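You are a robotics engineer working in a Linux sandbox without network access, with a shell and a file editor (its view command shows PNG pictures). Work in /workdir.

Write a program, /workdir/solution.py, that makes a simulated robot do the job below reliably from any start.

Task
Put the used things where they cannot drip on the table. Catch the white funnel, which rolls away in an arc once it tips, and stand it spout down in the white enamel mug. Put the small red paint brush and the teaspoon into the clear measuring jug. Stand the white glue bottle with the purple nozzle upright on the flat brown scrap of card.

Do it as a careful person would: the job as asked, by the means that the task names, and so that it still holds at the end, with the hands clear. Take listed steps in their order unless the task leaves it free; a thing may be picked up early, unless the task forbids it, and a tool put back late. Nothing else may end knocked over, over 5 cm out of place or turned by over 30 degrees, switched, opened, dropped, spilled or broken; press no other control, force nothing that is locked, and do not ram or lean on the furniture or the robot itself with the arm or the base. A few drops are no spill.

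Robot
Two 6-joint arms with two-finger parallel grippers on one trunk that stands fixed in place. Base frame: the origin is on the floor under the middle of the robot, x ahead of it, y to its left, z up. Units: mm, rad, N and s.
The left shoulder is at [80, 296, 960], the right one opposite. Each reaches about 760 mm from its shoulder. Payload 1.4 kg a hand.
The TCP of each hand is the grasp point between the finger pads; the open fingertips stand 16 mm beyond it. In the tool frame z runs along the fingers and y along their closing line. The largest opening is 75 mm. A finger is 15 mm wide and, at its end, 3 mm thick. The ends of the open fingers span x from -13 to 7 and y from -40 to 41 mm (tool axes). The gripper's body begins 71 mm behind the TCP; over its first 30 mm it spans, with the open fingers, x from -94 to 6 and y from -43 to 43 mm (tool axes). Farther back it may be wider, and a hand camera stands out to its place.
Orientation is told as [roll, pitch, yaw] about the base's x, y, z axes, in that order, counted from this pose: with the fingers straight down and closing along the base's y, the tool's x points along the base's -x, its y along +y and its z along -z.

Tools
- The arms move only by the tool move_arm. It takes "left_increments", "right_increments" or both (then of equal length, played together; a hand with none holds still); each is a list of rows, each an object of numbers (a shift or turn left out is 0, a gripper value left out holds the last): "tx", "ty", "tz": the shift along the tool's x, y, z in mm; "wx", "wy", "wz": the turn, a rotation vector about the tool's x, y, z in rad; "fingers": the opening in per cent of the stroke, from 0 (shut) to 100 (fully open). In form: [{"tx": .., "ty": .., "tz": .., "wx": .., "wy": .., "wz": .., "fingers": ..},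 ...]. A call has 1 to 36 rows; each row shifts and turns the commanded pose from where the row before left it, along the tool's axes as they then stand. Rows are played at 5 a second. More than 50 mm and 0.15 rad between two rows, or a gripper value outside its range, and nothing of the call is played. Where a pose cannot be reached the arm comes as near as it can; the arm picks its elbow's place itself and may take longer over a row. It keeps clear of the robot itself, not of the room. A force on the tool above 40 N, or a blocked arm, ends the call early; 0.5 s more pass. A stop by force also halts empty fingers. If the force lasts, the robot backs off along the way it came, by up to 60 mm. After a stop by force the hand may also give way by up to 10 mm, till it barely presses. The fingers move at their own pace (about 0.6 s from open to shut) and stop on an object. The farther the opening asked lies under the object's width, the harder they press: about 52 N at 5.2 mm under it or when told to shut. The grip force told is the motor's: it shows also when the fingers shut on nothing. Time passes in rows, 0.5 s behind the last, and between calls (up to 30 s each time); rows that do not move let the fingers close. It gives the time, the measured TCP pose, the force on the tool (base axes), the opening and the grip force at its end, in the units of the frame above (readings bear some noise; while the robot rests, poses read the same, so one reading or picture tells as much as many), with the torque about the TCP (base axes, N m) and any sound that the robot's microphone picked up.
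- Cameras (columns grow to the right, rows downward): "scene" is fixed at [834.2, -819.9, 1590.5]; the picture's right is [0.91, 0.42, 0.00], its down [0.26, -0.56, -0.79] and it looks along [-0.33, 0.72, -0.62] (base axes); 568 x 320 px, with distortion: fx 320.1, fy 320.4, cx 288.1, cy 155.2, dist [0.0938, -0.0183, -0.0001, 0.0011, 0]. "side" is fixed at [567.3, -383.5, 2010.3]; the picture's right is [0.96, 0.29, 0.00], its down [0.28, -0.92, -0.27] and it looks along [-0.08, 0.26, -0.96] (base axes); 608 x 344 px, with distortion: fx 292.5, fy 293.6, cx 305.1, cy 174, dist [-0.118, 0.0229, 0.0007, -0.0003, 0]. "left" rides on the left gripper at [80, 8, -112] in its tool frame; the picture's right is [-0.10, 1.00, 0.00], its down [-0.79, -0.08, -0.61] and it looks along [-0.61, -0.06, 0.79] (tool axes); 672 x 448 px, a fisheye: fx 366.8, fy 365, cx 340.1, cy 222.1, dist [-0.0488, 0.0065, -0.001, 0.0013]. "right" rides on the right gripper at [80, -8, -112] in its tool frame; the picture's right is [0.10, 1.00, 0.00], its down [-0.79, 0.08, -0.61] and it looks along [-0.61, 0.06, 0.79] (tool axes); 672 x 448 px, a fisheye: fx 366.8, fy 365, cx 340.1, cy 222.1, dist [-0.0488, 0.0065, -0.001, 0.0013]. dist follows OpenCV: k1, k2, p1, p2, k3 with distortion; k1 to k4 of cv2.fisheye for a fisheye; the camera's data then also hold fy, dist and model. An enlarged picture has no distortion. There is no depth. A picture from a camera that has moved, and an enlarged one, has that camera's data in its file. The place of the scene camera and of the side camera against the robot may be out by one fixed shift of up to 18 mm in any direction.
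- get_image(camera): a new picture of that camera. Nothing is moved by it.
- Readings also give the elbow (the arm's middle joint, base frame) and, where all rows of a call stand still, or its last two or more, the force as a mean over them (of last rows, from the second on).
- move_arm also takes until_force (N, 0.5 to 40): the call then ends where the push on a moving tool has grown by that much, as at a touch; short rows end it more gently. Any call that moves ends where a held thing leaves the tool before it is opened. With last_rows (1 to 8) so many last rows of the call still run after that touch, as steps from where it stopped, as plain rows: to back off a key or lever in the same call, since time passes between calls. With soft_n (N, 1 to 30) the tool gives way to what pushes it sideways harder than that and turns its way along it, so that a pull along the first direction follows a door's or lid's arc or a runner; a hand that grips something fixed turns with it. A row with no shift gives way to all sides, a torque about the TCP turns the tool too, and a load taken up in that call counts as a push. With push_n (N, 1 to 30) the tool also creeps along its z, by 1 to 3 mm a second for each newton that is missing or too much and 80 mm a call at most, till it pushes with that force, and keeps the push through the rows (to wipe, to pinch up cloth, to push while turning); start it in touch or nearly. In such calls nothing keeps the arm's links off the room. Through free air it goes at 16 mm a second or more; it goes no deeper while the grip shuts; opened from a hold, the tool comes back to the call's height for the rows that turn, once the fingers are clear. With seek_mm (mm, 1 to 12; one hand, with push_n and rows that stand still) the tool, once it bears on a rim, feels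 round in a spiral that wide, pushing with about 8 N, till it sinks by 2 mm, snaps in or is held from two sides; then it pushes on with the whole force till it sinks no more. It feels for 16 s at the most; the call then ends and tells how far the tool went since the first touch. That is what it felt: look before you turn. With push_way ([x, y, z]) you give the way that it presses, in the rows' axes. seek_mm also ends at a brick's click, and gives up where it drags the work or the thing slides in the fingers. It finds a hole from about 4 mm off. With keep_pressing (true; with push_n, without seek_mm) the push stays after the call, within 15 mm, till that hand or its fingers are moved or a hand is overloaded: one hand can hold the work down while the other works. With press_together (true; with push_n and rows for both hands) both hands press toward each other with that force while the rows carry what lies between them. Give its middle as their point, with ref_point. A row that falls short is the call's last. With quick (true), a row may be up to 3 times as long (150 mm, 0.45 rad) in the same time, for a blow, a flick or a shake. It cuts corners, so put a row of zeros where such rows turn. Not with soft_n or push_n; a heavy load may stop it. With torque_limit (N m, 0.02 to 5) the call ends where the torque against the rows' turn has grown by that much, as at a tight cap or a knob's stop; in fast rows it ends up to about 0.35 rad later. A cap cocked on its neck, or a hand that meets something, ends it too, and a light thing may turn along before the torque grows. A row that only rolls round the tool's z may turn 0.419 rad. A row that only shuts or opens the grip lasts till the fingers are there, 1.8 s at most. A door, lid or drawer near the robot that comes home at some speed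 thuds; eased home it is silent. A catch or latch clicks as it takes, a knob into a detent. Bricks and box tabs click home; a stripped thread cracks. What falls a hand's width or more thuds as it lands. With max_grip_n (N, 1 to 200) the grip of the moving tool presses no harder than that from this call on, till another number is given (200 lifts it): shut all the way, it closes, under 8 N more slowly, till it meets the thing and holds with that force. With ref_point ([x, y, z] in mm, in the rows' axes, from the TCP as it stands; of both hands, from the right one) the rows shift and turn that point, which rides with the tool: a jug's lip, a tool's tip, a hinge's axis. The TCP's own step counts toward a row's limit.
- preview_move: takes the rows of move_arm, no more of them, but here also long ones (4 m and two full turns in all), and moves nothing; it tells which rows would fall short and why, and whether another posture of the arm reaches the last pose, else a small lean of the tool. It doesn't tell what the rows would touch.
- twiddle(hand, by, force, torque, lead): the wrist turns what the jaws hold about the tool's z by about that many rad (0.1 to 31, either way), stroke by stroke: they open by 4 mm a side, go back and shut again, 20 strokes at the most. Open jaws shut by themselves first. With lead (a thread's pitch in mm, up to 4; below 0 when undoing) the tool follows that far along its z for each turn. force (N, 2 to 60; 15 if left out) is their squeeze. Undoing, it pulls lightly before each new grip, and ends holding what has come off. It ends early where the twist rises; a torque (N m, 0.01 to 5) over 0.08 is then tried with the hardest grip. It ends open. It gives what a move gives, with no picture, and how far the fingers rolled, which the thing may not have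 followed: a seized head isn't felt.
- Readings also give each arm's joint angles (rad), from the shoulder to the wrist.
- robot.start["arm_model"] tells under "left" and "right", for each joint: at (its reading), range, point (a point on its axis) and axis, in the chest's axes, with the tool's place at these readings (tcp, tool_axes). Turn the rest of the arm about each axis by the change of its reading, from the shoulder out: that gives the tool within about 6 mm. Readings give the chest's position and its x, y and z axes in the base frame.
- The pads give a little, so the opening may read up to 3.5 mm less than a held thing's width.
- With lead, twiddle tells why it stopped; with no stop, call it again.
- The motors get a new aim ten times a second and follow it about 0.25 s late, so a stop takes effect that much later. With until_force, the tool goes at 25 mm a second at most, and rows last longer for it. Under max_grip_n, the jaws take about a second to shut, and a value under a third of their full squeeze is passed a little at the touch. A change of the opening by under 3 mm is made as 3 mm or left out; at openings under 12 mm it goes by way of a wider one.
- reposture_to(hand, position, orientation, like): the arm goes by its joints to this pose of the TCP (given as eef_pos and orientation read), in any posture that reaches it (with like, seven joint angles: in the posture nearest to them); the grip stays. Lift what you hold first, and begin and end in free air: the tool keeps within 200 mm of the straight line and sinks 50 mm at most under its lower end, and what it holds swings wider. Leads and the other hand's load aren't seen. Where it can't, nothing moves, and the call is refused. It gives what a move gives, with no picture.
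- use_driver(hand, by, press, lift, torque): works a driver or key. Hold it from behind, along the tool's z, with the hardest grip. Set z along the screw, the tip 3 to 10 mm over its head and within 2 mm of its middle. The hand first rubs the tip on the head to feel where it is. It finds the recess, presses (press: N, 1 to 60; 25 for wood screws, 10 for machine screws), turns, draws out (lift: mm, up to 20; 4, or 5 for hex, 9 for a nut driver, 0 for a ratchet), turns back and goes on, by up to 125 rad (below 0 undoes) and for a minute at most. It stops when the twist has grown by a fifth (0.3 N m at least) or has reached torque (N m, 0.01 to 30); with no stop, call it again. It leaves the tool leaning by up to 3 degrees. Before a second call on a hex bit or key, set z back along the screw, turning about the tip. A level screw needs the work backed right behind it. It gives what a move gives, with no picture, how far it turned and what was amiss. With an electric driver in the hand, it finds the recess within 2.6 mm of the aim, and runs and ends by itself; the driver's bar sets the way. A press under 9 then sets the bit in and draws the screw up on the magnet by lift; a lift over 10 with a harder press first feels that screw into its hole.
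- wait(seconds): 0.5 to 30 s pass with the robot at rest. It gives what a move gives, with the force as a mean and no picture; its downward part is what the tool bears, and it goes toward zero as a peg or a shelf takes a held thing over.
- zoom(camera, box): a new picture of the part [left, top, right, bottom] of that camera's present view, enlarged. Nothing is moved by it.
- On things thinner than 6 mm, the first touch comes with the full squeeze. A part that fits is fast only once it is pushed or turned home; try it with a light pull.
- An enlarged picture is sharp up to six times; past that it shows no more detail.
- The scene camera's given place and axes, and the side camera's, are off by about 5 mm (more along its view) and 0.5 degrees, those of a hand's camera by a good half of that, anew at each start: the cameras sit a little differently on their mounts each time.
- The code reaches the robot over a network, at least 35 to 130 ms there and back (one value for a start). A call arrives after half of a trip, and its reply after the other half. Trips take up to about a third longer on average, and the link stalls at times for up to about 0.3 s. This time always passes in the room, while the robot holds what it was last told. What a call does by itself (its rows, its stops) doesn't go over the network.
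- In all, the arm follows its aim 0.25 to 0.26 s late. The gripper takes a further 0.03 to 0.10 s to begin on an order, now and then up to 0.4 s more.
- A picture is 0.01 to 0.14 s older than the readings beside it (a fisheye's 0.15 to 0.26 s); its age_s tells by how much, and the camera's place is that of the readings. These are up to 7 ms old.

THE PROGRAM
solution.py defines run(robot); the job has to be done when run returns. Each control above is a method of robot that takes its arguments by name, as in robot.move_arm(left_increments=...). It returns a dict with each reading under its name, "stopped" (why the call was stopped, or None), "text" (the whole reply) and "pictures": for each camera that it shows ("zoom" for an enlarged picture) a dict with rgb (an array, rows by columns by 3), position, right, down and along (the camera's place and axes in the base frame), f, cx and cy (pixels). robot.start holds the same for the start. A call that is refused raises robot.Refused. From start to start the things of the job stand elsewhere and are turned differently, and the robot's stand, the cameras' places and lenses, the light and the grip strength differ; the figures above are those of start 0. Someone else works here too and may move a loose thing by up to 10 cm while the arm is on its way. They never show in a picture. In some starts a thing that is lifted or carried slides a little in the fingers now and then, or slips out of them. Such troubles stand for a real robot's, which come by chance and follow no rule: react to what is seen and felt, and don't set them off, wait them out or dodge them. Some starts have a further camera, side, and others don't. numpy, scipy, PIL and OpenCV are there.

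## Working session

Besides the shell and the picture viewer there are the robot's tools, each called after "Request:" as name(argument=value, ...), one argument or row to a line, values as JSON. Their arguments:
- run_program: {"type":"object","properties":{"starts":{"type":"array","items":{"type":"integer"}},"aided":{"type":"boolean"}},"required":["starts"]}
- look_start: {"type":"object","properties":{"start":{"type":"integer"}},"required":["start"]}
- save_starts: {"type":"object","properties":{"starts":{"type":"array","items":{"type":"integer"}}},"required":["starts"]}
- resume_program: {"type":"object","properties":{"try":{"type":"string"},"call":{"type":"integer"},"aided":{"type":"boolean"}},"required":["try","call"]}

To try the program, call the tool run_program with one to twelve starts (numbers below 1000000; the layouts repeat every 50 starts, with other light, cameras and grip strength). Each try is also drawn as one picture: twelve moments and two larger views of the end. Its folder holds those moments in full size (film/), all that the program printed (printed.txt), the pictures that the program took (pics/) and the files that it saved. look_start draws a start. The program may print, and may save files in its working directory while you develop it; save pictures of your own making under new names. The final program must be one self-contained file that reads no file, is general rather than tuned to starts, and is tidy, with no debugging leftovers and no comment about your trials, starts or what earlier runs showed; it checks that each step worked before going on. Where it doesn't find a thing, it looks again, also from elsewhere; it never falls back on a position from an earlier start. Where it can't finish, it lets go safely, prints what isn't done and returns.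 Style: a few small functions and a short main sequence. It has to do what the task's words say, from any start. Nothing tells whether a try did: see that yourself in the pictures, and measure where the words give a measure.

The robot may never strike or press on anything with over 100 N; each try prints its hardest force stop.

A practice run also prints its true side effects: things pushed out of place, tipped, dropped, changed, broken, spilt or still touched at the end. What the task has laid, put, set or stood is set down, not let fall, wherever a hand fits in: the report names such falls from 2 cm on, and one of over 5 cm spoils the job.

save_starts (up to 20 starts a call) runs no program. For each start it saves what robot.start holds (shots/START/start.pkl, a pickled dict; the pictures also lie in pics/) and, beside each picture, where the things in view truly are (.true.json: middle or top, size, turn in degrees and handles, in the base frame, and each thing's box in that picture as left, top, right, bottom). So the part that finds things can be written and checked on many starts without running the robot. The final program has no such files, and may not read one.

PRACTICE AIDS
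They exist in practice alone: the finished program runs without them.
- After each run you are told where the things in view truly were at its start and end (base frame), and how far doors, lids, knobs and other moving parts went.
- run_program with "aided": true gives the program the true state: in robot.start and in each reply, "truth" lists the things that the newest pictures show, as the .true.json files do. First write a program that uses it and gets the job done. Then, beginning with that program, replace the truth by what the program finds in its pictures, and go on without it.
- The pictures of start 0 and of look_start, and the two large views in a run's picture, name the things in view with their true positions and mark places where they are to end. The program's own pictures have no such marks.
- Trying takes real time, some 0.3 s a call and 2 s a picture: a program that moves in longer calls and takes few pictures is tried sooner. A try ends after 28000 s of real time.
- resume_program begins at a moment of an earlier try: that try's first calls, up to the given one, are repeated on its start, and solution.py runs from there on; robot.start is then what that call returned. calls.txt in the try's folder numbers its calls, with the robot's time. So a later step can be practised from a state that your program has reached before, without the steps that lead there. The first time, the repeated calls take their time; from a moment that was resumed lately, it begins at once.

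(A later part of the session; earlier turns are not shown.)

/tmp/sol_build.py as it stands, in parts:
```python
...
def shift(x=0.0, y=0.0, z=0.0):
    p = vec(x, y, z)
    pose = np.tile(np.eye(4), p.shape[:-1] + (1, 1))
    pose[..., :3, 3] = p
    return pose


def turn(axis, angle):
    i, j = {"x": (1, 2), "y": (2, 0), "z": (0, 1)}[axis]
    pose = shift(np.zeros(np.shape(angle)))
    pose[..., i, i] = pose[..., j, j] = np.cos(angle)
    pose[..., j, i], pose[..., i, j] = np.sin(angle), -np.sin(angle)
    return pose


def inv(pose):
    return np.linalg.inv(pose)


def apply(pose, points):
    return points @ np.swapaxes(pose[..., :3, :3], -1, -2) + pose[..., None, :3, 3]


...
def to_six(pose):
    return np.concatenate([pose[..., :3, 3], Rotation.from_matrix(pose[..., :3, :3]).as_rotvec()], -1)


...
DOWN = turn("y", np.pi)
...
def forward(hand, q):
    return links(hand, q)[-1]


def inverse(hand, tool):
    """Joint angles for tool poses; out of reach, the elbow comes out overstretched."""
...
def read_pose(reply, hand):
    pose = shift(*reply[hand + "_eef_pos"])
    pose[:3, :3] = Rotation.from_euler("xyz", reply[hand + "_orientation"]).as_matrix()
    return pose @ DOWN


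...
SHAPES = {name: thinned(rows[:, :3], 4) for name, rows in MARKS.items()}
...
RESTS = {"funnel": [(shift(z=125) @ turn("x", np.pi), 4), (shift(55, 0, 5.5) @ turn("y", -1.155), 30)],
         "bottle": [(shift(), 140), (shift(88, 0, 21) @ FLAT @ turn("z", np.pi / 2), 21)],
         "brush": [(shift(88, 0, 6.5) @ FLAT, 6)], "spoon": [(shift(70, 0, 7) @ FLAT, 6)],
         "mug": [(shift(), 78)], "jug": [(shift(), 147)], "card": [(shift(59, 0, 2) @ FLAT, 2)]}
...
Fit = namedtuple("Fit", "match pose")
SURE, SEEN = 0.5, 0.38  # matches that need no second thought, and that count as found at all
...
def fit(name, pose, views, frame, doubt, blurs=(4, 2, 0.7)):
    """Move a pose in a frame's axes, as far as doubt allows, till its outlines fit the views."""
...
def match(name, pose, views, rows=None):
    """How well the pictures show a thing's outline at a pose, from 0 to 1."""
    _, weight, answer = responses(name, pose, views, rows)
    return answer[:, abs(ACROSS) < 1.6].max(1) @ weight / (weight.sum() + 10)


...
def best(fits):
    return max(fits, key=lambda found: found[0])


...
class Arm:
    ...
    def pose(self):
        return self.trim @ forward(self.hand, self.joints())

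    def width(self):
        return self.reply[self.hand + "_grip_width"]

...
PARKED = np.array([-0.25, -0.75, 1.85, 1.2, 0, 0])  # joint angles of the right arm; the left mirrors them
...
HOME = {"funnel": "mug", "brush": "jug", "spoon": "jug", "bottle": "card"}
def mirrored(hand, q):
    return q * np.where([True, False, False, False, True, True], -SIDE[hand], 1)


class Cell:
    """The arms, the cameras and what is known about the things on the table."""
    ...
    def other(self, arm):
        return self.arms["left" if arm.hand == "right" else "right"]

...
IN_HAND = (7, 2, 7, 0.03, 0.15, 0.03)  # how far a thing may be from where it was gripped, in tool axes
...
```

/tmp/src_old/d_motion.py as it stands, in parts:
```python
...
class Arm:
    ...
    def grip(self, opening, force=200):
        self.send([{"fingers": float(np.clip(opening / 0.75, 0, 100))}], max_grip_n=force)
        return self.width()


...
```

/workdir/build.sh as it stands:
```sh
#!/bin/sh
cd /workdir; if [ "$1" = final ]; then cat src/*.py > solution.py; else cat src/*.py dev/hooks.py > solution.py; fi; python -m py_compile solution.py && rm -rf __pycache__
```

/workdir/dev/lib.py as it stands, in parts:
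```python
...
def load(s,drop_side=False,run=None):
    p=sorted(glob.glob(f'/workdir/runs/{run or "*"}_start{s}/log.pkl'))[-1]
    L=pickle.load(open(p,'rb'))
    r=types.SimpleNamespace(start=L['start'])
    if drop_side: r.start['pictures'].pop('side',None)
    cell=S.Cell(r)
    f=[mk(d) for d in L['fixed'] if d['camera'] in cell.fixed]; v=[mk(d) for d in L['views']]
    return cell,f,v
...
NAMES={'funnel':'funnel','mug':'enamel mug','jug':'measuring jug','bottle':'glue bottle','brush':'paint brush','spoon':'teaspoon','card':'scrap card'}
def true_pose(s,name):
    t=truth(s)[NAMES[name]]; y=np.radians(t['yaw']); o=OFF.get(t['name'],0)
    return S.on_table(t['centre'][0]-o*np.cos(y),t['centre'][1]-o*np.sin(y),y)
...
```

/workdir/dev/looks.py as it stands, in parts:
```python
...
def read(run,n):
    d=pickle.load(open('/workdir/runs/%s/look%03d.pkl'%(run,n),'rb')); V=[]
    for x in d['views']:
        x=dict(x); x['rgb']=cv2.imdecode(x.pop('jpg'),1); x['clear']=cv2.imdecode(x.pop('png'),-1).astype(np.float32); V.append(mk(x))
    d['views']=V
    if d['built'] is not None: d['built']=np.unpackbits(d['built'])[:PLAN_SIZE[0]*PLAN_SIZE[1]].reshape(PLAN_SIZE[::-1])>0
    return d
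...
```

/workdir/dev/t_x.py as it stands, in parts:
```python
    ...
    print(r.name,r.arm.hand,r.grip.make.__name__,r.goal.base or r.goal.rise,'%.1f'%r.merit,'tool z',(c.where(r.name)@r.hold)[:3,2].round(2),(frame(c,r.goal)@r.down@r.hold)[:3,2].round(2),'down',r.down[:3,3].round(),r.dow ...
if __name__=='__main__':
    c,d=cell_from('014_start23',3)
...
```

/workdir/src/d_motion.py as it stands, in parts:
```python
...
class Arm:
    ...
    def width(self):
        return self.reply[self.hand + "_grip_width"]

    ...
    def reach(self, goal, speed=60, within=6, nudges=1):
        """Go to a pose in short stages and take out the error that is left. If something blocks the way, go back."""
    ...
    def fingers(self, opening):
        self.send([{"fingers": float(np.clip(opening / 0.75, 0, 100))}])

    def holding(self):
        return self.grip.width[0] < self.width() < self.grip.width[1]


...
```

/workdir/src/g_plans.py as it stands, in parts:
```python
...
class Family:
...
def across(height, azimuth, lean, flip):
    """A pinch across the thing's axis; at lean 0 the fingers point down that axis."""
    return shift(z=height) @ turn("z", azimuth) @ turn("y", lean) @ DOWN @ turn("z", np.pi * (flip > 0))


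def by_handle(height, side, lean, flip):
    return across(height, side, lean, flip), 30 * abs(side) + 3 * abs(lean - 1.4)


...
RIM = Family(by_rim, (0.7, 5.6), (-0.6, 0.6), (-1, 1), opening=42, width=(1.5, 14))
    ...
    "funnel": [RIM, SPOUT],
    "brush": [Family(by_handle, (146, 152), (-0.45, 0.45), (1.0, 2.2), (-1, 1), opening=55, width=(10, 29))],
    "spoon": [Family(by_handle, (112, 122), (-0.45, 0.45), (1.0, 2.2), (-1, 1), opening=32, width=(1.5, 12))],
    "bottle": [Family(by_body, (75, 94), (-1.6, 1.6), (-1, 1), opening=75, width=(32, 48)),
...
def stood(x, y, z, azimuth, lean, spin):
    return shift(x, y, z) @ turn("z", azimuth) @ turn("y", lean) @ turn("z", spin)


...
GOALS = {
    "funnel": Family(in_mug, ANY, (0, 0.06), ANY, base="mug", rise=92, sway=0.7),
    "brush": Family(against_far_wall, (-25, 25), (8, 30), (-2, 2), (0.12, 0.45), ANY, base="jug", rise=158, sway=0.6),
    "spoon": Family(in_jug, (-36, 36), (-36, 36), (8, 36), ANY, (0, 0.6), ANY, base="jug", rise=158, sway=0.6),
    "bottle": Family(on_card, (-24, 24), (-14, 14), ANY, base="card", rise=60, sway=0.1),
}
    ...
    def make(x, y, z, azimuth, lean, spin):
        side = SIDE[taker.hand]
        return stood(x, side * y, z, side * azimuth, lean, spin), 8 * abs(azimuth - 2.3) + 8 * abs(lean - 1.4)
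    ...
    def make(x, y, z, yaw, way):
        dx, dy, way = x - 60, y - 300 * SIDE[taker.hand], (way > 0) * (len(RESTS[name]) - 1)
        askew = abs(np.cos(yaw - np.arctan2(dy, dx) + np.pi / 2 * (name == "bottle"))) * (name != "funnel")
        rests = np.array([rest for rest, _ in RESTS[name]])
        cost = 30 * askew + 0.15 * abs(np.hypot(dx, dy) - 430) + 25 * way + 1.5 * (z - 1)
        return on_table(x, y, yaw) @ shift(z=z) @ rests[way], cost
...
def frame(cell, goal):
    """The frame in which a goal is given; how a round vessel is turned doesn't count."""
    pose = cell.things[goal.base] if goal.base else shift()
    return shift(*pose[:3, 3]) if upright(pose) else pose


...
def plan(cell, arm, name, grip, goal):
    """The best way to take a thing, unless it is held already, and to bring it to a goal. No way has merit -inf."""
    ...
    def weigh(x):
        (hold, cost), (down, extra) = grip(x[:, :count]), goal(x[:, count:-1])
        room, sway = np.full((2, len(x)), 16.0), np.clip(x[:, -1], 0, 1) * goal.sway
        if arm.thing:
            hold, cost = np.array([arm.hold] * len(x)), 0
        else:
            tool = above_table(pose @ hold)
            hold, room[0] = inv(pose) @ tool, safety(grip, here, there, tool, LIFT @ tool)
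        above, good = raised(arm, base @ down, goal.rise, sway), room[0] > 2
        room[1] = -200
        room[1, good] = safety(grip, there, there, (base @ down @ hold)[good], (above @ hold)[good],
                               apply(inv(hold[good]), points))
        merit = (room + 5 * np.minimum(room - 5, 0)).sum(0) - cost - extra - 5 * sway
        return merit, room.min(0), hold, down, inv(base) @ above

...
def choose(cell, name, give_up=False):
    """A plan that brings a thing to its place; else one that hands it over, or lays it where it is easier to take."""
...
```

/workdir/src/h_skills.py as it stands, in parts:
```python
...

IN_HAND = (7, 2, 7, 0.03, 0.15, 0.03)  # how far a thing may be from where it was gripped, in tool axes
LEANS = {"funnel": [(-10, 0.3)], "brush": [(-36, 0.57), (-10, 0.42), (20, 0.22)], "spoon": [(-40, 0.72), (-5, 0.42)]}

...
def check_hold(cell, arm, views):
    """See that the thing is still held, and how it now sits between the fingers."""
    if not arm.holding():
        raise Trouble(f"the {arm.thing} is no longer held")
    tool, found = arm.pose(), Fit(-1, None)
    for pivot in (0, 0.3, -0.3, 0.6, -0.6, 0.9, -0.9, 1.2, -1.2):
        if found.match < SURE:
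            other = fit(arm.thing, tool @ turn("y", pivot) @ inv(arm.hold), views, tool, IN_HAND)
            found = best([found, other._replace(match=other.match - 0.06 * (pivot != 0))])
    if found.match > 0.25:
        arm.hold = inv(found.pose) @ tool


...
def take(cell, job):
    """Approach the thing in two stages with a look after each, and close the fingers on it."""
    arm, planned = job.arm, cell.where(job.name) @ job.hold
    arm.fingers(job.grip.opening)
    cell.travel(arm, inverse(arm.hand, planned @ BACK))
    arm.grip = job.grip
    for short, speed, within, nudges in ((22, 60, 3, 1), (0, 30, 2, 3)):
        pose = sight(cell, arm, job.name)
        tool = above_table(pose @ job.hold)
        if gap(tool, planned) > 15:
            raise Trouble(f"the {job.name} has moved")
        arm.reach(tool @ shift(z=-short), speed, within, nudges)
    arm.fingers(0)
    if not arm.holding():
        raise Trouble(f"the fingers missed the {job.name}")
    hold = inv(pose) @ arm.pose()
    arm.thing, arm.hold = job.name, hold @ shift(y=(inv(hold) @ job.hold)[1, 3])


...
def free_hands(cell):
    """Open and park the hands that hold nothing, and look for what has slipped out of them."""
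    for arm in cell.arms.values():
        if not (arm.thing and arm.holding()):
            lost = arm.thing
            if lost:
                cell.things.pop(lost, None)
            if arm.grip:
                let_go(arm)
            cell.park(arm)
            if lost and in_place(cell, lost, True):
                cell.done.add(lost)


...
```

```bash
cd /workdir && python - <<'EOF'
def sub(path, old, new):
    s=open(path).read(); assert s.count(old)==1,(path,old,s.count(old)); open(path,'w').write(s.replace(old,new))
P='src/g_plans.py'
sub(P,'''    return across(height, side, lean, flip), 30 * abs(side) + 3 * abs(lean - 1.4)
''','''    """A flat handle rolls over unless both fingertips are level."""
    return across(height, side, lean, flip), np.interp(abs(side), (0, 0.06, 0.2, 0.6), (0, 2, 35, 50)) + 3 * abs(lean - 1.5)
''')
sub(P,'''(146, 152), (-0.45, 0.45), (1.0, 2.2), (-1, 1), opening=55, width=(10, 29))''','''(146, 152), (-0.4, 0.4), (0.85, 2.3), (-1, 1), opening=50, width=(15, 29))''')
sub(P,'''(112, 122), (-0.45, 0.45), (1.0, 2.2), (-1, 1), opening=32, width=(1.5, 12))''','''(100, 122), (-0.4, 0.4), (0.85, 2.3), (-1, 1), opening=32, width=(4, 12))''')
EOF
cat > dev/t_plan.py <<'EOF'
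from lib import *
def put(a,q,w=75):
    T=forward(a.hand,q); a.command=T; a.reply=dict(a.reply); a.reply[a.hand+'_eef_pos']=T[:3,3]; a.reply[a.hand+'_orientation']=Rotation.from_matrix((T@DOWN)[:3,:3]).as_euler('xyz'); a.reply[a.hand+'_grip_width']=w
def fake(s):
    r=types.SimpleNamespace(start=pickle.load(open(f'/workdir/shots/{s}/start.pkl','rb')))
    cell=Cell(r); cell.fixtures=np.zeros((0,3))
    for n in NAMES: cell.things[n]=true_pose(s,n)@RESTS[n][0][0]
    for a in cell.arms.values(): put(a,mirrored(a.hand,PARKED))
    return cell
def play(cell,name):
    o=[]
    for k in range(5):
        try: j=choose(cell,name)
        except Trouble: return o+['FAIL']
        a=j.arm; H=j.hold; side=np.arctan2(-H[1,2],-H[0,2])
        o.append('%s%s>%s %.0f'%(a.hand[0],j.grip.make.__name__[3:6],j.goal.base or ('tab' if j.goal.rise else 'air'),j.merit)+(' s%.2f h%.0f'%(side,H[2,3]) if name in('spoon','brush') else '')+(' z%.0f'%j.down[2,3] if j.goal.base=='jug' else ''))
        D=frame(cell,j.goal)@j.down
        if not j.goal.rise:
            a.thing,a.hold,a.grip=name,H,j.grip; put(a,inverse(a.hand,D@H),16); p=plan(cell,cell.other(a),name,RIM,GOALS[name]); o.append('rim %.0f'%p.merit)
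            a.thing=a.grip=None; put(a,mirrored(a.hand,PARKED))
            if p.merit==-np.inf: return o+['FAIL']
            j=p; D=frame(cell,j.goal)@j.down
        cell.things[name]=D
        if j.goal is GOALS[name]:
            if name=='brush':
                z=D[:3,2]; az=np.arctan2(z[1],z[0]); off=(j.down[:2,3]@[np.cos(az),np.sin(az)]); cell.things[name]=shift(*D[:2,3],885)@stood(0,0,0,az,np.arctan2(51-off,140),0); o.append('az%.1f o%.0f'%(az,off))
            cell.done.add(name); return o
        cell.laid[name]+=1
    return o+['FAIL']
if __name__=='__main__':
  names=sys.argv[3].split(',') if len(sys.argv)>3 else list(HOME); move=len(sys.argv)>4
  for s in range(int(sys.argv[1]),int(sys.argv[2])):
    cell=fake(s); o=[]; rng=np.random.default_rng(s)
    for n in HOME:
        if n in names:
            if move:
                for _ in range(50):
                    a=rng.uniform(0,6.3); P=shift(80*np.cos(a),80*np.sin(a))@cell.things[n]
                    if min(cKDTree(apply(cell.things[m],SHAPES[m])[:,:2]).query(apply(P,SHAPES[n])[:,:2])[0].min() for m in NAMES if m!=n)>15: cell.things[n]=P; break
            o.append(n[:3]+': '+' '.join(play(cell,n)))
        elif n=='funnel': cell.things[n]=cell.things['mug']@shift(z=5)
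    print(s,' | '.join(o),flush=True)
EOF
export OMP_NUM_THREADS=1; (python dev/t_plan.py 0 25 > /tmp/p0.txt 2>&1 &) ; timeout 570 python dev/t_plan.py 25 50 > /tmp/p1.txt 2>&1; sleep 3; cat /tmp/p0.txt /tmp/p1.txt | sed 's/fun: //; s/han//g'
```

```text
0 rspo>air 32 rim 30 | bru: r>jug 18 s0.05 h147 z20 az-0.0 o-0 | spo: r>jug 8 s0.05 h111 z8 | bot: lbod>card 31
1 rspo>air 32 rim 30 | bru: r>jug 25 s-0.00 h155 z13 az0.0 o25 | spo: r>jug 10 s0.01 h114 z16 | bot: lcap>card 26
2 rspo>air 32 rim 30 | bru: r>jug 26 s0.01 h151 z12 az0.0 o18 | spo: r>tab 19 s-0.04 h130 r>jug 18 s0.00 h122 z22 | bot: lbod>card 31
3 rspo>air 32 rim 30 | bru: r>jug 18 s-0.00 h154 z15 az0.0 o-12 | spo: r>jug 2 s-0.05 h120 z20 | bot: lbod>card 32
4 rspo>air 32 rim 30 | bru: r>jug 26 s-0.00 h151 z8 az-0.0 o13 | spo: r>tab 27 s-0.03 h123 r>jug 16 s-0.06 h121 z19 | bot: lbod>card 31
5 rspo>air 32 rim 30 | bru: r>jug 27 s-0.00 h152 z11 az-0.1 o18 | spo: r>jug 22 s-0.01 h117 z18 | bot: lcap>card 26
6 rspo>air 32 rim 30 | bru: r>jug 27 s0.00 h150 z8 az-0.0 o12 | spo: l>tab 26 s-0.00 h117 r>jug 14 s-0.06 h111 z21 | bot: lbod>card 32
7 rspo>air 32 rim 30 | bru: r>tab 28 s0.04 h151 r>jug 21 s0.04 h149 z14 az0.0 o-3 | spo: l>jug 10 s0.01 h116 z8 | bot: lbod>card 31
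8 rspo>air 32 rim 30 | bru: r>jug 17 s-0.06 h153 z8 az-0.1 o-5 | spo: r>tab 26 s0.04 h116 r>jug 16 s0.06 h117 z19 | bot: lcap>card 26
9 rspo>air 32 rim 30 | bru: r>jug 24 s-0.02 h150 z13 az0.4 o20 | spo: r>tab 20 s0.05 h96 r>jug 16 s0.06 h124 z20 | bot: lbod>card 30
10 rspo>air 32 rim 30 | bru: r>jug 23 s-0.03 h150 z9 az-0.3 o10 | spo: r>tab 26 s0.02 h112 r>jug -1 s0.06 h124 z27 | bot: lbod>card 31
11 rspo>air 32 rim 30 | bru: r>jug 28 s0.01 h153 z8 az0.0 o15 | spo: l>tab 25 s0.02 h108 r>jug 6 s-0.07 h115 z26 | bot: lbod>card 29
12 rspo>air 32 rim 30 | bru: r>tab 25 s0.06 h148 r>jug 24 s0.05 h150 z8 az-0.0 o8 | spo: l>jug 8 s-0.04 h112 z8 | bot: lbod>card 31
13 rspo>air 32 rim 30 | bru: r>jug 10 s-0.06 h152 z8 az-0.3 o25 | spo: l>tab 26 s0.00 h112 r>jug 7 s-0.06 h125 z25 | bot: lbod>card 31
14 rspo>air 32 rim 30 | bru: r>jug 25 s-0.00 h149 z8 az0.0 o1 | spo: r>tab 26 s-0.03 h112 r>jug 5 s-0.09 h124 z13 | bot: lbod>card 31
15 rspo>air 32 rim 30 | bru: r>jug 25 s-0.00 h150 z8 az-0.1 o4 | spo: r>jug 26 s-0.00 h125 z10 | bot: rbod>card 29
16 rspo>air 32 rim 30 | bru: r>jug 21 s0.05 h149 z8 az0.0 o-18 | spo: r>jug 4 s-0.00 h121 z31 | bot: lbod>card 32
17 rspo>air 32 rim 30 | bru: r>jug 23 s0.00 h151 z13 az0.0 o2 | spo: r>tab 27 s0.03 h112 r>jug 1 s0.06 h124 z29 | bot: lcap>card 26
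18 rspo>air 32 rim 30 | bru: r>jug 25 s0.00 h148 z10 az0.0 o6 | spo: r>jug 15 s0.04 h125 z20 | bot: lcap>card 26
19 rspo>air 32 rim 30 | bru: r>jug 24 s0.00 h153 z13 az-0.1 o15 | spo: r>jug 2 s-0.00 h126 z29 | bot: lcap>card 26
20 rspo>air 32 rim 30 | bru: r>jug 25 s0.00 h153 z8 az-0.0 o-2 | spo: l>tab 26 s-0.06 h124 r>jug -3 s-0.06 h124 z31 | bot: lbod>card 31
21 rspo>air 32 rim 30 | bru: r>jug 26 s-0.00 h150 z13 az-0.0 o18 | spo: r>tab 23 s0.03 h107 r>jug 16 s0.06 h121 z21 | bot: lbod>card 31
22 rspo>air 32 rim 30 | bru: r>jug 22 s-0.00 h150 z18 az0.1 o10 | spo: r>tab 27 s0.05 h103 r>jug 2 s0.06 h124 z31 | bot: lbod>card 31
23 rspo>air 32 rim 30 | bru: r>jug 25 s-0.00 h157 z8 az-0.1 o15 | spo: r>tab 24 s-0.05 h114 r>jug 12 s-0.06 h123 z26 | bot: lcap>card 26
24 rspo>air 32 rim 30 | bru: r>jug 4 s-0.00 h159 z21 az2.0 o11 | spo: r>jug 20 s0.00 h108 z18 | bot: rbod>card 29
25 rspo>air 32 rim 30 | bru: r>jug 26 s-0.00 h153 z9 az0.0 o7 | spo: r>jug 18 s0.01 h126 z19 | bot: lbod>card 31
26 rspo>air 32 rim 30 | bru: r>jug 27 s-0.00 h149 z8 az0.0 o13 | spo: r>tab 22 s0.05 h113 r>jug 17 s0.06 h113 z21 | bot: lcap>card 26
27 rspo>air 32 rim 30 | bru: r>jug 25 s0.00 h147 z11 az-0.0 o8 | spo: r>tab 25 s0.05 h112 r>jug 21 s0.05 h124 z18 | bot: rbod>card 31
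28 rspo>air 32 rim 30 | bru: r>jug 26 s0.00 h148 z8 az0.0 o12 | spo: r>tab 26 s-0.04 h108 r>jug 15 s-0.05 h120 z23 | bot: rbod>card 26
29 rspo>air 32 rim 30 | bru: r>jug 24 s-0.01 h151 z16 az-0.0 o17 | spo: r>tab 26 s-0.04 h115 r>jug -1 s-0.06 h124 z35 | bot: lbod>card 32
30 rspo>air 32 rim 30 | bru: r>tab 28 s0.04 h152 r>jug 26 s0.05 h152 z8 az0.0 o8 | spo: l>tab 28 s0.01 h128 r>jug 15 s-0.06 h121 z21 | bot: lbod>card 32
31 rspo>air 32 rim 30 | bru: r>jug 23 s0.01 h154 z18 az0.0 o22 | spo: r>jug 19 s-0.06 h115 z20 | bot: rcap>card 26
32 rspo>air 32 rim 30 | bru: r>jug 27 s0.00 h150 z8 az0.0 o12 | spo: r>jug 0 s0.01 h122 z19 | bot: lcap>card 26
33 rspo>air 32 rim 30 | bru: r>jug 25 s0.00 h149 z8 az0.0 o-3 | spo: r>jug 23 s-0.01 h127 z10 | bot: lbod>card 32
34 rspo>air 32 rim 30 | bru: r>jug 26 s-0.00 h148 z8 az-0.1 o12 | spo: l>tab 26 s0.00 h95 r>jug 17 s0.05 h120 z12 | bot: lcap>card 26
35 rspo>air 32 rim 30 | bru: r>jug 26 s-0.00 h153 z11 az0.0 o19 | spo: r>jug 20 s0.03 h119 z20 | bot: lbod>card 31
36 rspo>air 32 rim 30 | bru: r>jug 22 s0.00 h150 z8 az0.0 o-5 | spo: l>tab 26 s0.01 h109 r>jug 11 s0.06 h115 z15 | bot: lbod>card 31
37 rspo>air 32 rim 30 | bru: r>tab 28 s0.03 h146 r>jug 25 s0.04 h150 z8 az-0.0 o6 | spo: r>tab 25 s0.03 h112 r>jug 19 s0.05 h123 z20 | bot: lcap>card 26
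38 rspo>air 32 rim 30 | bru: r>jug 26 s0.00 h152 z11 az-0.0 o17 | spo: l>tab 27 s0.00 h127 r>jug 13 s-0.06 h124 z16 | bot: lbod>card 32
39 rspo>air 32 rim 30 | bru: r>tab 28 s-0.03 h148 r>jug 22 s-0.02 h149 z17 az-0.1 o12 | spo: r>jug 19 s0.00 h123 z18 | bot: lcap>card 20
40 rspo>air 32 rim 30 | bru: r>tab 28 s-0.04 h151 r>jug 23 s-0.03 h151 z16 az-0.0 o23 | spo: r>tab 27 s-0.05 h123 r>jug 12 s-0.06 h114 z25 | bot: lbod>card 32
41 rspo>air 31 rim 30 | bru: r>jug 21 s0.00 h149 z19 az-0.3 o22 | spo: r>tab 19 s0.06 h97 r>jug 17 s0.06 h123 z21 | bot: lcap>card 26
42 rspo>air 32 rim 30 | bru: r>tab 25 s0.00 h150 r>jug 23 s-0.00 h152 z15 az0.0 o10 | spo: l>tab 27 s0.00 h128 r>jug 8 s-0.07 h116 z9 | bot: lbod>card 30
43 rspo>air 32 rim 30 | bru: r>jug 24 s0.00 h156 z12 az-0.0 o13 | spo: r>jug 7 s-0.02 h114 z9 | bot: lbod>card 32
44 rspo>air 32 rim 30 | bru: r>jug 25 s-0.00 h150 z8 az-0.0 o3 | spo: r>jug 23 s0.00 h124 z15 | bot: lbod>card 31
45 rspo>air 32 rim 30 | bru: r>jug 24 s-0.00 h151 z15 az-0.0 o14 | spo: r>jug 7 s0.07 h122 z22 | bot: rcap>card 26
46 rspo>air 32 rim 30 | bru: r>jug 25 s0.00 h150 z15 az-0.0 o20 | spo: r>tab 24 s-0.06 h114 r>jug 20 s-0.04 h117 z20 | bot: lbod>card 32
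47 rspo>air 32 rim 30 | bru: r>jug 25 s0.00 h152 z15 az0.1 o18 | spo: r>tab 26 s-0.03 h112 r>jug 8 s-0.05 h123 z28 | bot: lbod>card 32
48 rspo>air 32 rim 30 | bru: r>jug 19 s-0.00 h145 z21 az0.0 o12 | spo: r>tab 26 s0.03 h107 r>jug 11 s0.05 h123 z25 | bot: lbod>card 32
49 rspo>air 32 rim 30 | bru: r>jug 17 s-0.05 h146 z19 az-0.0 o-1 | spo: r>jug 14 s-0.02 h127 z8 | bot: lbod>card 31
```

```bash
cd /workdir && cat > dev/t_hold.py <<'EOF'
from looks import *
STEADY=(2,1.5,2,0.015,0.02,0.015)
for run in sys.argv[1:]:
    for f in sorted(glob.glob(f'/workdir/runs/{run}/look*.pkl')):
        n=int(f[-7:-4]); raw=pickle.load(open(f,'rb')); a=[a for a in raw['arms'].values() if a['thing']]
        if not a: continue
        d=read(run,n); a=a[0]; name=a['thing']; tool=a['pose']; P=tool@inv(a['hold']); V=d['views']; o=[]
        for doubt in (STEADY,IN_HAND,IN_HAND):
            r=fit(name,P,V,tool,doubt); six=to_six(inv(tool)@r.pose@a['hold']); o.append('%.2f %s %3.0f'%(r.match,six[:3].round(),np.degrees(six[4])))
        print(run[4:],n,name,d['tag'][-1],'kept %.2f |'%match(name,P,V),' | '.join(o),flush=True)
EOF
python dev/t_hold.py 014_start0 014_start23; grep "plan spoon\|plan brush\|IN_PLACE" runs/014_start0/log.txt | cut -c1-170
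```

```text
start0 4 funnel lift kept 0.61 | 0.62 [ 0. -0. -0.]   0 | 0.65 [ 1. -0. -0.]   0 | 0.64 [-0. -1.  1.]   1
start0 5 funnel check_way kept 0.58 | 0.59 [-1.  0.  1.]   0 | 0.59 [-1.  0.  2.]   1 | 0.59 [-2.  0.  3.]   2
start0 6 funnel sight kept 0.49 | 0.52 [-0. -1.  1.]  -1 | 0.52 [-1. -1.  1.]  -1 | 0.54 [-1. -1. -0.]  -2
start0 7 funnel sight kept 0.58 | 0.60 [1. 1. 1.]   0 | 0.59 [1. 1. 1.]   0 | 0.60 [1. 1. 2.]   1
start0 8 funnel hand_over kept 0.22 | 0.47 [-4. -3.  0.]   1 | 0.51 [-7. -2.  0.]   3 | 0.51 [-6. -2.  0.]   3
start0 9 funnel check_way kept 0.49 | 0.50 [-0. -1. -2.]  -0 | 0.51 [ 1. -1. -2.]   0 | 0.52 [ 1. -0. -2.]  -1
start0 10 funnel check_way kept 0.46 | 0.48 [ 1.  0. -0.]   0 | 0.51 [ 2.  1. -0.]  -0 | 0.52 [ 2.  2. -1.]  -0
start0 18 brush lift kept 0.45 | 0.68 [2. 1. 2.]  -1 | 0.67 [3. 1. 1.]  -2 | 0.67 [3. 0. 1.]  -1
start0 19 brush check_way kept 0.43 | 0.66 [ 1. -1.  0.]  -2 | 0.66 [ 2. -1. -0.]  -3 | 0.67 [ 2. -1. -0.]  -3
start0 20 brush check_way kept 0.71 | 0.72 [-1.  0.  1.]  -0 | 0.71 [-2.  0.  2.]  -0 | 0.71 [-2.  0.  2.]  -0
start0 21 brush check_way kept 0.68 | 0.68 [0. 0. 0.]  -0 | 0.68 [ 0. -0.  0.]  -0 | 0.68 [ 0. -0.  0.]  -0
start0 25 brush lift kept 0.63 | 0.72 [1. 0. 2.]  -1 | 0.71 [2. 0. 2.]  -1 | 0.71 [ 2. -0.  2.]  -1
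start0 26 brush check_way kept 0.46 | 0.63 [ 0. -1. -0.]  -2 | 0.65 [ 2. -1. -1.]  -3 | 0.63 [ 2. -1. -1.]  -4
start0 27 brush check_way kept 0.61 | 0.71 [-2.  0.  1.]  -2 | 0.70 [-2.  0.  1.]  -3 | 0.71 [-1.  0.  1.]  -3
start0 28 brush check_way kept 0.68 | 0.68 [0. 0. 0.]  -0 | 0.68 [0. 0. 0.]  -0 | 0.68 [0. 0. 0.]  -0
start0 34 brush lift kept 0.44 | 0.72 [3. 1. 1.]  -1 | 0.73 [4. 0. 1.]  -1 | 0.73 [4. 0. 0.]  -1
start0 35 brush check_way kept 0.57 | 0.62 [ 2. -1.  1.]  -1 | 0.62 [ 3. -0.  0.]  -2 | 0.62 [ 3. -1.  1.]  -2
start0 36 brush check_way kept 0.46 | 0.53 [-2.  0.  1.]  -1 | 0.53 [-3.  0.  1.]  -1 | 0.52 [-3.  0.  2.]  -0
start0 41 spoon lift kept 0.66 | 0.66 [-0. -0.  0.]   0 | 0.65 [ 0. -0.  1.]   0 | 0.66 [ 0. -1.  1.]   1
start0 42 spoon check_way kept 0.27 | 0.39 [ 1.  0. -3.]   3 | 0.37 [-1.  1. -1.]   5 | 0.32 [-2.  0.  8.]  10
start0 43 spoon check_way kept 0.35 | 0.40 [-1.  1. -2.]  -0 | 0.42 [-6.  0. -4.]  -1 | 0.44 [-2. -0. -4.]  -1
start0 44 spoon check_way kept 0.20 | 0.38 [-2. -0.  3.]  -2 | 0.34 [-5. -0.  3.]  -3 | 0.34 [-7. -1.  2.]  -3
start0 50 bottle lift kept 0.32 | 0.42 [ 4. -0. -3.]  -2 | 0.41 [ 5. -0. -4.]  -3 | 0.42 [ 5. -0. -4.]  -3
start0 51 bottle check_way kept 0.25 | 0.45 [ 7. -1. -6.]   1 | 0.47 [11. -0. -6.]   1 | 0.48 [11. -0. -6.]   1
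start0 52 bottle check_way kept 0.47 | 0.46 [ 1.  2. -1.]  -0 | 0.41 [ 1.  1. -1.]  -1 | 0.47 [ 0.  2. -2.]  -1
start0 53 bottle check_way kept 0.40 | 0.54 [-2.  0.  1.]  -3 | 0.56 [-2.  0. -3.]  -6 | 0.56 [-2.  0. -3.]  -5
start0 54 bottle check_way kept 0.53 | 0.52 [ 0. -0.  0.]   0 | 0.52 [ 1. -0.  0.]   0 | 0.52 [ 0.  0. -0.]  -0
start0 58 bottle lift kept 0.55 | 0.56 [ 1. -1. -0.]  -0 | 0.57 [ 2. -0. -0.]  -0 | 0.56 [ 2. -0. -0.]   0
start0 59 bottle check_way kept 0.25 | 0.26 [ 2. -1. -1.]  -1 | 0.42 [ 12.  -2. -10.]  -1 | 0.42 [ 12.  -2. -10.]  -1
start0 60 bottle check_way kept 0.48 | 0.48 [ 1.  0. -1.]  -0 | 0.46 [ 1.  0. -1.]  -0 | 0.48 [ 0. -0. -1.]  -0
start0 61 bottle check_way kept 0.44 | 0.47 [-0.  0.  1.]  -0 | 0.49 [-0.  0.  1.]  -0 | 0.49 [-1.  0.  1.]   0
start23 6 funnel lift kept 0.68 | 0.69 [ 0.  0. -0.]   0 | 0.69 [-0.  0.  1.]   1 | 0.70 [-0.  0. -0.]   0
start23 7 funnel check_way kept 0.23 | 0.28 [ 3. -0.  1.]   1 | 0.55 [14. -0. 10.]  -0 | 0.55 [14. -0. 10.]  -0
start23 8 funnel check_way kept 0.56 | 0.57 [-2. -1. -2.]  -0 | 0.58 [-1. -1. -2.]  -1 | 0.59 [-1. -2. -2.]  -1
start23 9 funnel sight kept 0.47 | 0.51 [1. 2. 0.]   1 | 0.50 [1. 2. 2.]   2 | 0.50 [1. 1. 2.]   2
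start23 10 funnel sight kept 0.53 | 0.53 [0. 0. 0.]  -0 | 0.52 [ 0.  0. -1.]  -1 | 0.54 [ 0.  0. -1.]  -1
start23 11 funnel hand_over kept 0.34 | 0.42 [-1.  3.  1.]   1 | 0.45 [-5.  3.  3.]   3 | 0.46 [-5.  4.  3.]   3
start23 12 funnel check_way kept 0.33 | 0.51 [-4. -1.  2.]   3 | 0.50 [-7. -1.  3.]   5 | 0.52 [-6. -1.  2.]   5
start23 13 funnel check_way kept 0.46 | 0.46 [ 0. -0. -0.]   0 | 0.45 [0. 0. 1.]  -0 | 0.46 [ 1. -0.  0.]  -0
start23 18 brush lift kept 0.70 | 0.70 [ 1.  0. -0.]  -0 | 0.70 [ 3.  0. -2.]  -1 | 0.70 [ 2.  0. -1.]  -1
start23 19 brush check_way kept 0.62 | 0.67 [ 0. -0. -0.]   1 | 0.67 [-0. -0.  0.]   1 | 0.67 [-0. -0.  0.]   1
start23 20 brush check_way kept 0.46 | 0.47 [0. 0. 1.]  -0 | 0.47 [0. 0. 1.]  -1 | 0.47 [1. 0. 1.]  -1
start23 29 spoon lift kept 0.54 | 0.70 [-0.  1.  1.]   1 | 0.70 [1. 2. 2.]   3 | 0.70 [1. 1. 1.]   2
start23 30 spoon check_way kept 0.68 | 0.70 [3. 1. 1.]  -1 | 0.70 [ 0.  0. -1.]  -1 | 0.71 [ 1.  0. -1.]  -4
start23 31 spoon check_way kept 0.59 | 0.61 [ 0.  0. -1.]   0 | 0.61 [-2.  1. -5.]  -3 | 0.61 [-2.  1. -6.]  -4
start23 38 spoon lift kept 0.35 | 0.36 [0. 1. 1.]  -0 | 0.62 [14.  1. 14.] -12 | 0.64 [14.  1. 14.] -11
start23 39 spoon check_way kept 0.20 | 0.36 [ 3. -0. -3.]   1 | 0.38 [0. 1. 5.]   7 | 0.37 [0. 1. 4.]   6
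start23 40 spoon check_way kept 0.29 | 0.35 [-3. -1. -1.]  -1 | 0.39 [3. 0. 4.] -10 | 0.39 [ 3. -0.  4.] -10
 223  194 IN_PLACE funnel True best 0.50 err [1.8 -2.4 -0.3] true tilt 180 yaw 103.0 low 4 est tilt 1
 226  204  plan brush right by_handle jug 24.50 tool z [0.1 -0.0 -1.0] [0.7 -0.7 -0.3] down [657 -355 892] [0.2 -0.3 0.9]
 266  235  plan brush right by_handle jug 24.43 tool z [0.2 0.1 -1.0] [1.0 -0.1 -0.1] down [687 -384 892] [0.1 -0.0 1.0]
 298  258  plan brush right by_handle jug 32.00 tool z [0.1 0.1 -1.0] [0.9 0.3 -0.2] down [654 -381 888] [0.1 0.0 1.0]
 320  274  plan brush right by_handle 50 31.97 tool z [0.9 0.3 -0.3] [0.2 0.1 -1.0] down [498 -326 888] [-0.3 -1.0 0.0]
 355  313  plan brush right by_handle jug 29.24 tool z [0.1 0.1 -1.0] [0.9 -0.4 -0.2] down [663 -390 888] [0.1 0.0 1.0]
 389  333  plan brush right by_handle jug 32.00 tool z [0.1 0.1 -1.0] [0.9 0.4 -0.2] down [683 -373 888] [-0.0 0.0 1.0]
 409  349  plan brush right by_handle 50 30.23 tool z [0.9 0.4 -0.3] [0.1 0.2 -1.0] down [499 -240 888] [-0.1 -1.0 0.0]
 447  388  plan brush right by_handle jug 29.33 tool z [0.1 0.1 -1.0] [0.9 -0.4 -0.2] down [684 -390 888] [0.0 0.0 1.0]
 474  416  plan brush right by_handle jug 29.30 tool z [0.1 0.1 -1.0] [0.9 0.3 -0.2] down [670 -375 888] [0.0 0.0 1.0]
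 508  440  plan brush right by_handle jug 32.00 tool z [0.1 0.1 -1.0] [1.0 -0.2 -0.2] down [696 -388 888] [0.0 0.0 1.0]
 550  469 IN_PLACE brush True best 0.50 err [-4.8 0.4 2.4] true tilt 79 yaw 169.0 low 3 est tilt 12
 553  479  plan spoon right by_handle jug 24.30 tool z [-0.1 0.3 -0.9] [0.8 0.1 -0.6] down [637 -375 888] [0.3 0.0 0.9]
 584  498  plan spoon right by_handle jug 29.92 tool z [-0.1 0.3 -0.9] [0.8 -0.0 -0.5] down [662 -382 890] [0.2 -0.0 1.0]
 597  507  plan spoon right by_handle jug 28.49 tool z [0.9 -0.0 -0.3] [0.9 0.2 -0.5] down [660 -372 892] [0.3 0.1 1.0]
 632  541 IN_PLACE spoon True best 0.41 err [-2.6 -6.4 5.2] true tilt 66 yaw -170.0 low 0 est tilt 26
 815  691 IN_PLACE bottle True best 0.55 err [-2.3 -1.5 0.5] true tilt 0 yaw 150.0 low 3 est tilt nan
```

```bash
cd /workdir && python - <<'EOF'
def sub(path, old, new):
    s=open(path).read(); assert s.count(old)==1,(path,old,s.count(old)); open(path,'w').write(s.replace(old,new))
H='src/h_skills.py'
sub(H,'''IN_HAND = (7, 2, 7, 0.03, 0.15, 0.03)  # how far a thing may be from where it was gripped, in tool axes
''','''# How far a held thing may be from where it was last seen, in tool axes: if it has kept still, and if it has slid.
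STEADY, SLID = (2.5, 1.5, 2.5, 0.015, 0.025, 0.015), (7, 2, 7, 0.03, 0.15, 0.03)
''')
sub(H,'''    tool, found = arm.pose(), Fit(-1, None)
    for pivot in (0, 0.3, -0.3, 0.6, -0.6, 0.9, -0.9, 1.2, -1.2):
        if found.match < SURE:
            other = fit(arm.thing, tool @ turn("y", pivot) @ inv(arm.hold), views, tool, IN_HAND)
            found = best([found, other._replace(match=other.match - 0.06 * (pivot != 0))])
    if found.match > 0.25:
''','''    tool = arm.pose()
    found = fit(arm.thing, tool @ inv(arm.hold), views, tool, STEADY)
    for pivot in (0, 0.15, -0.15, 0.4, -0.4, 0.7, -0.7):
        if found.match < SURE or not pivot:
            other = fit(arm.thing, tool @ turn("y", pivot) @ inv(arm.hold), views, tool, SLID)
            found = best([found, other._replace(match=other.match - 0.06 - 0.2 * abs(pivot))])
    if found.match > 0.25:
''')
sub(H,'''    for short, speed, within, nudges in ((22, 60, 3, 1), (0, 30, 2, 3)):
''','''    for short, within in ((22, 4), (6, 2)):
''')
sub(H,'''        arm.reach(tool @ shift(z=-short), speed, within, nudges)
    arm.fingers(0)
    if not arm.holding():
''','''        arm.reach(tool @ shift(z=-short), 50, within, 2)
    arm.reach(tool, 30, 2)
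    arm.fingers(0)
    if not job.grip.width[0] < arm.width() < job.grip.width[1]:
''')
sub('src/d_motion.py','''        return self.grip.width[0] < self.width() < self.grip.width[1]''','''        return self.thing is not None and self.width() > 0.7''')
sub(H,'''        if not (arm.thing and arm.holding()):
            lost = arm.thing
            if lost:
                cell.things.pop(lost, None)
''','''        if arm.thing:
            arm.fingers(0)
        if not arm.holding():
            lost = arm.thing
            cell.things.pop(lost, None)
''')
EOF
./build.sh
```

```text
(no output)
```

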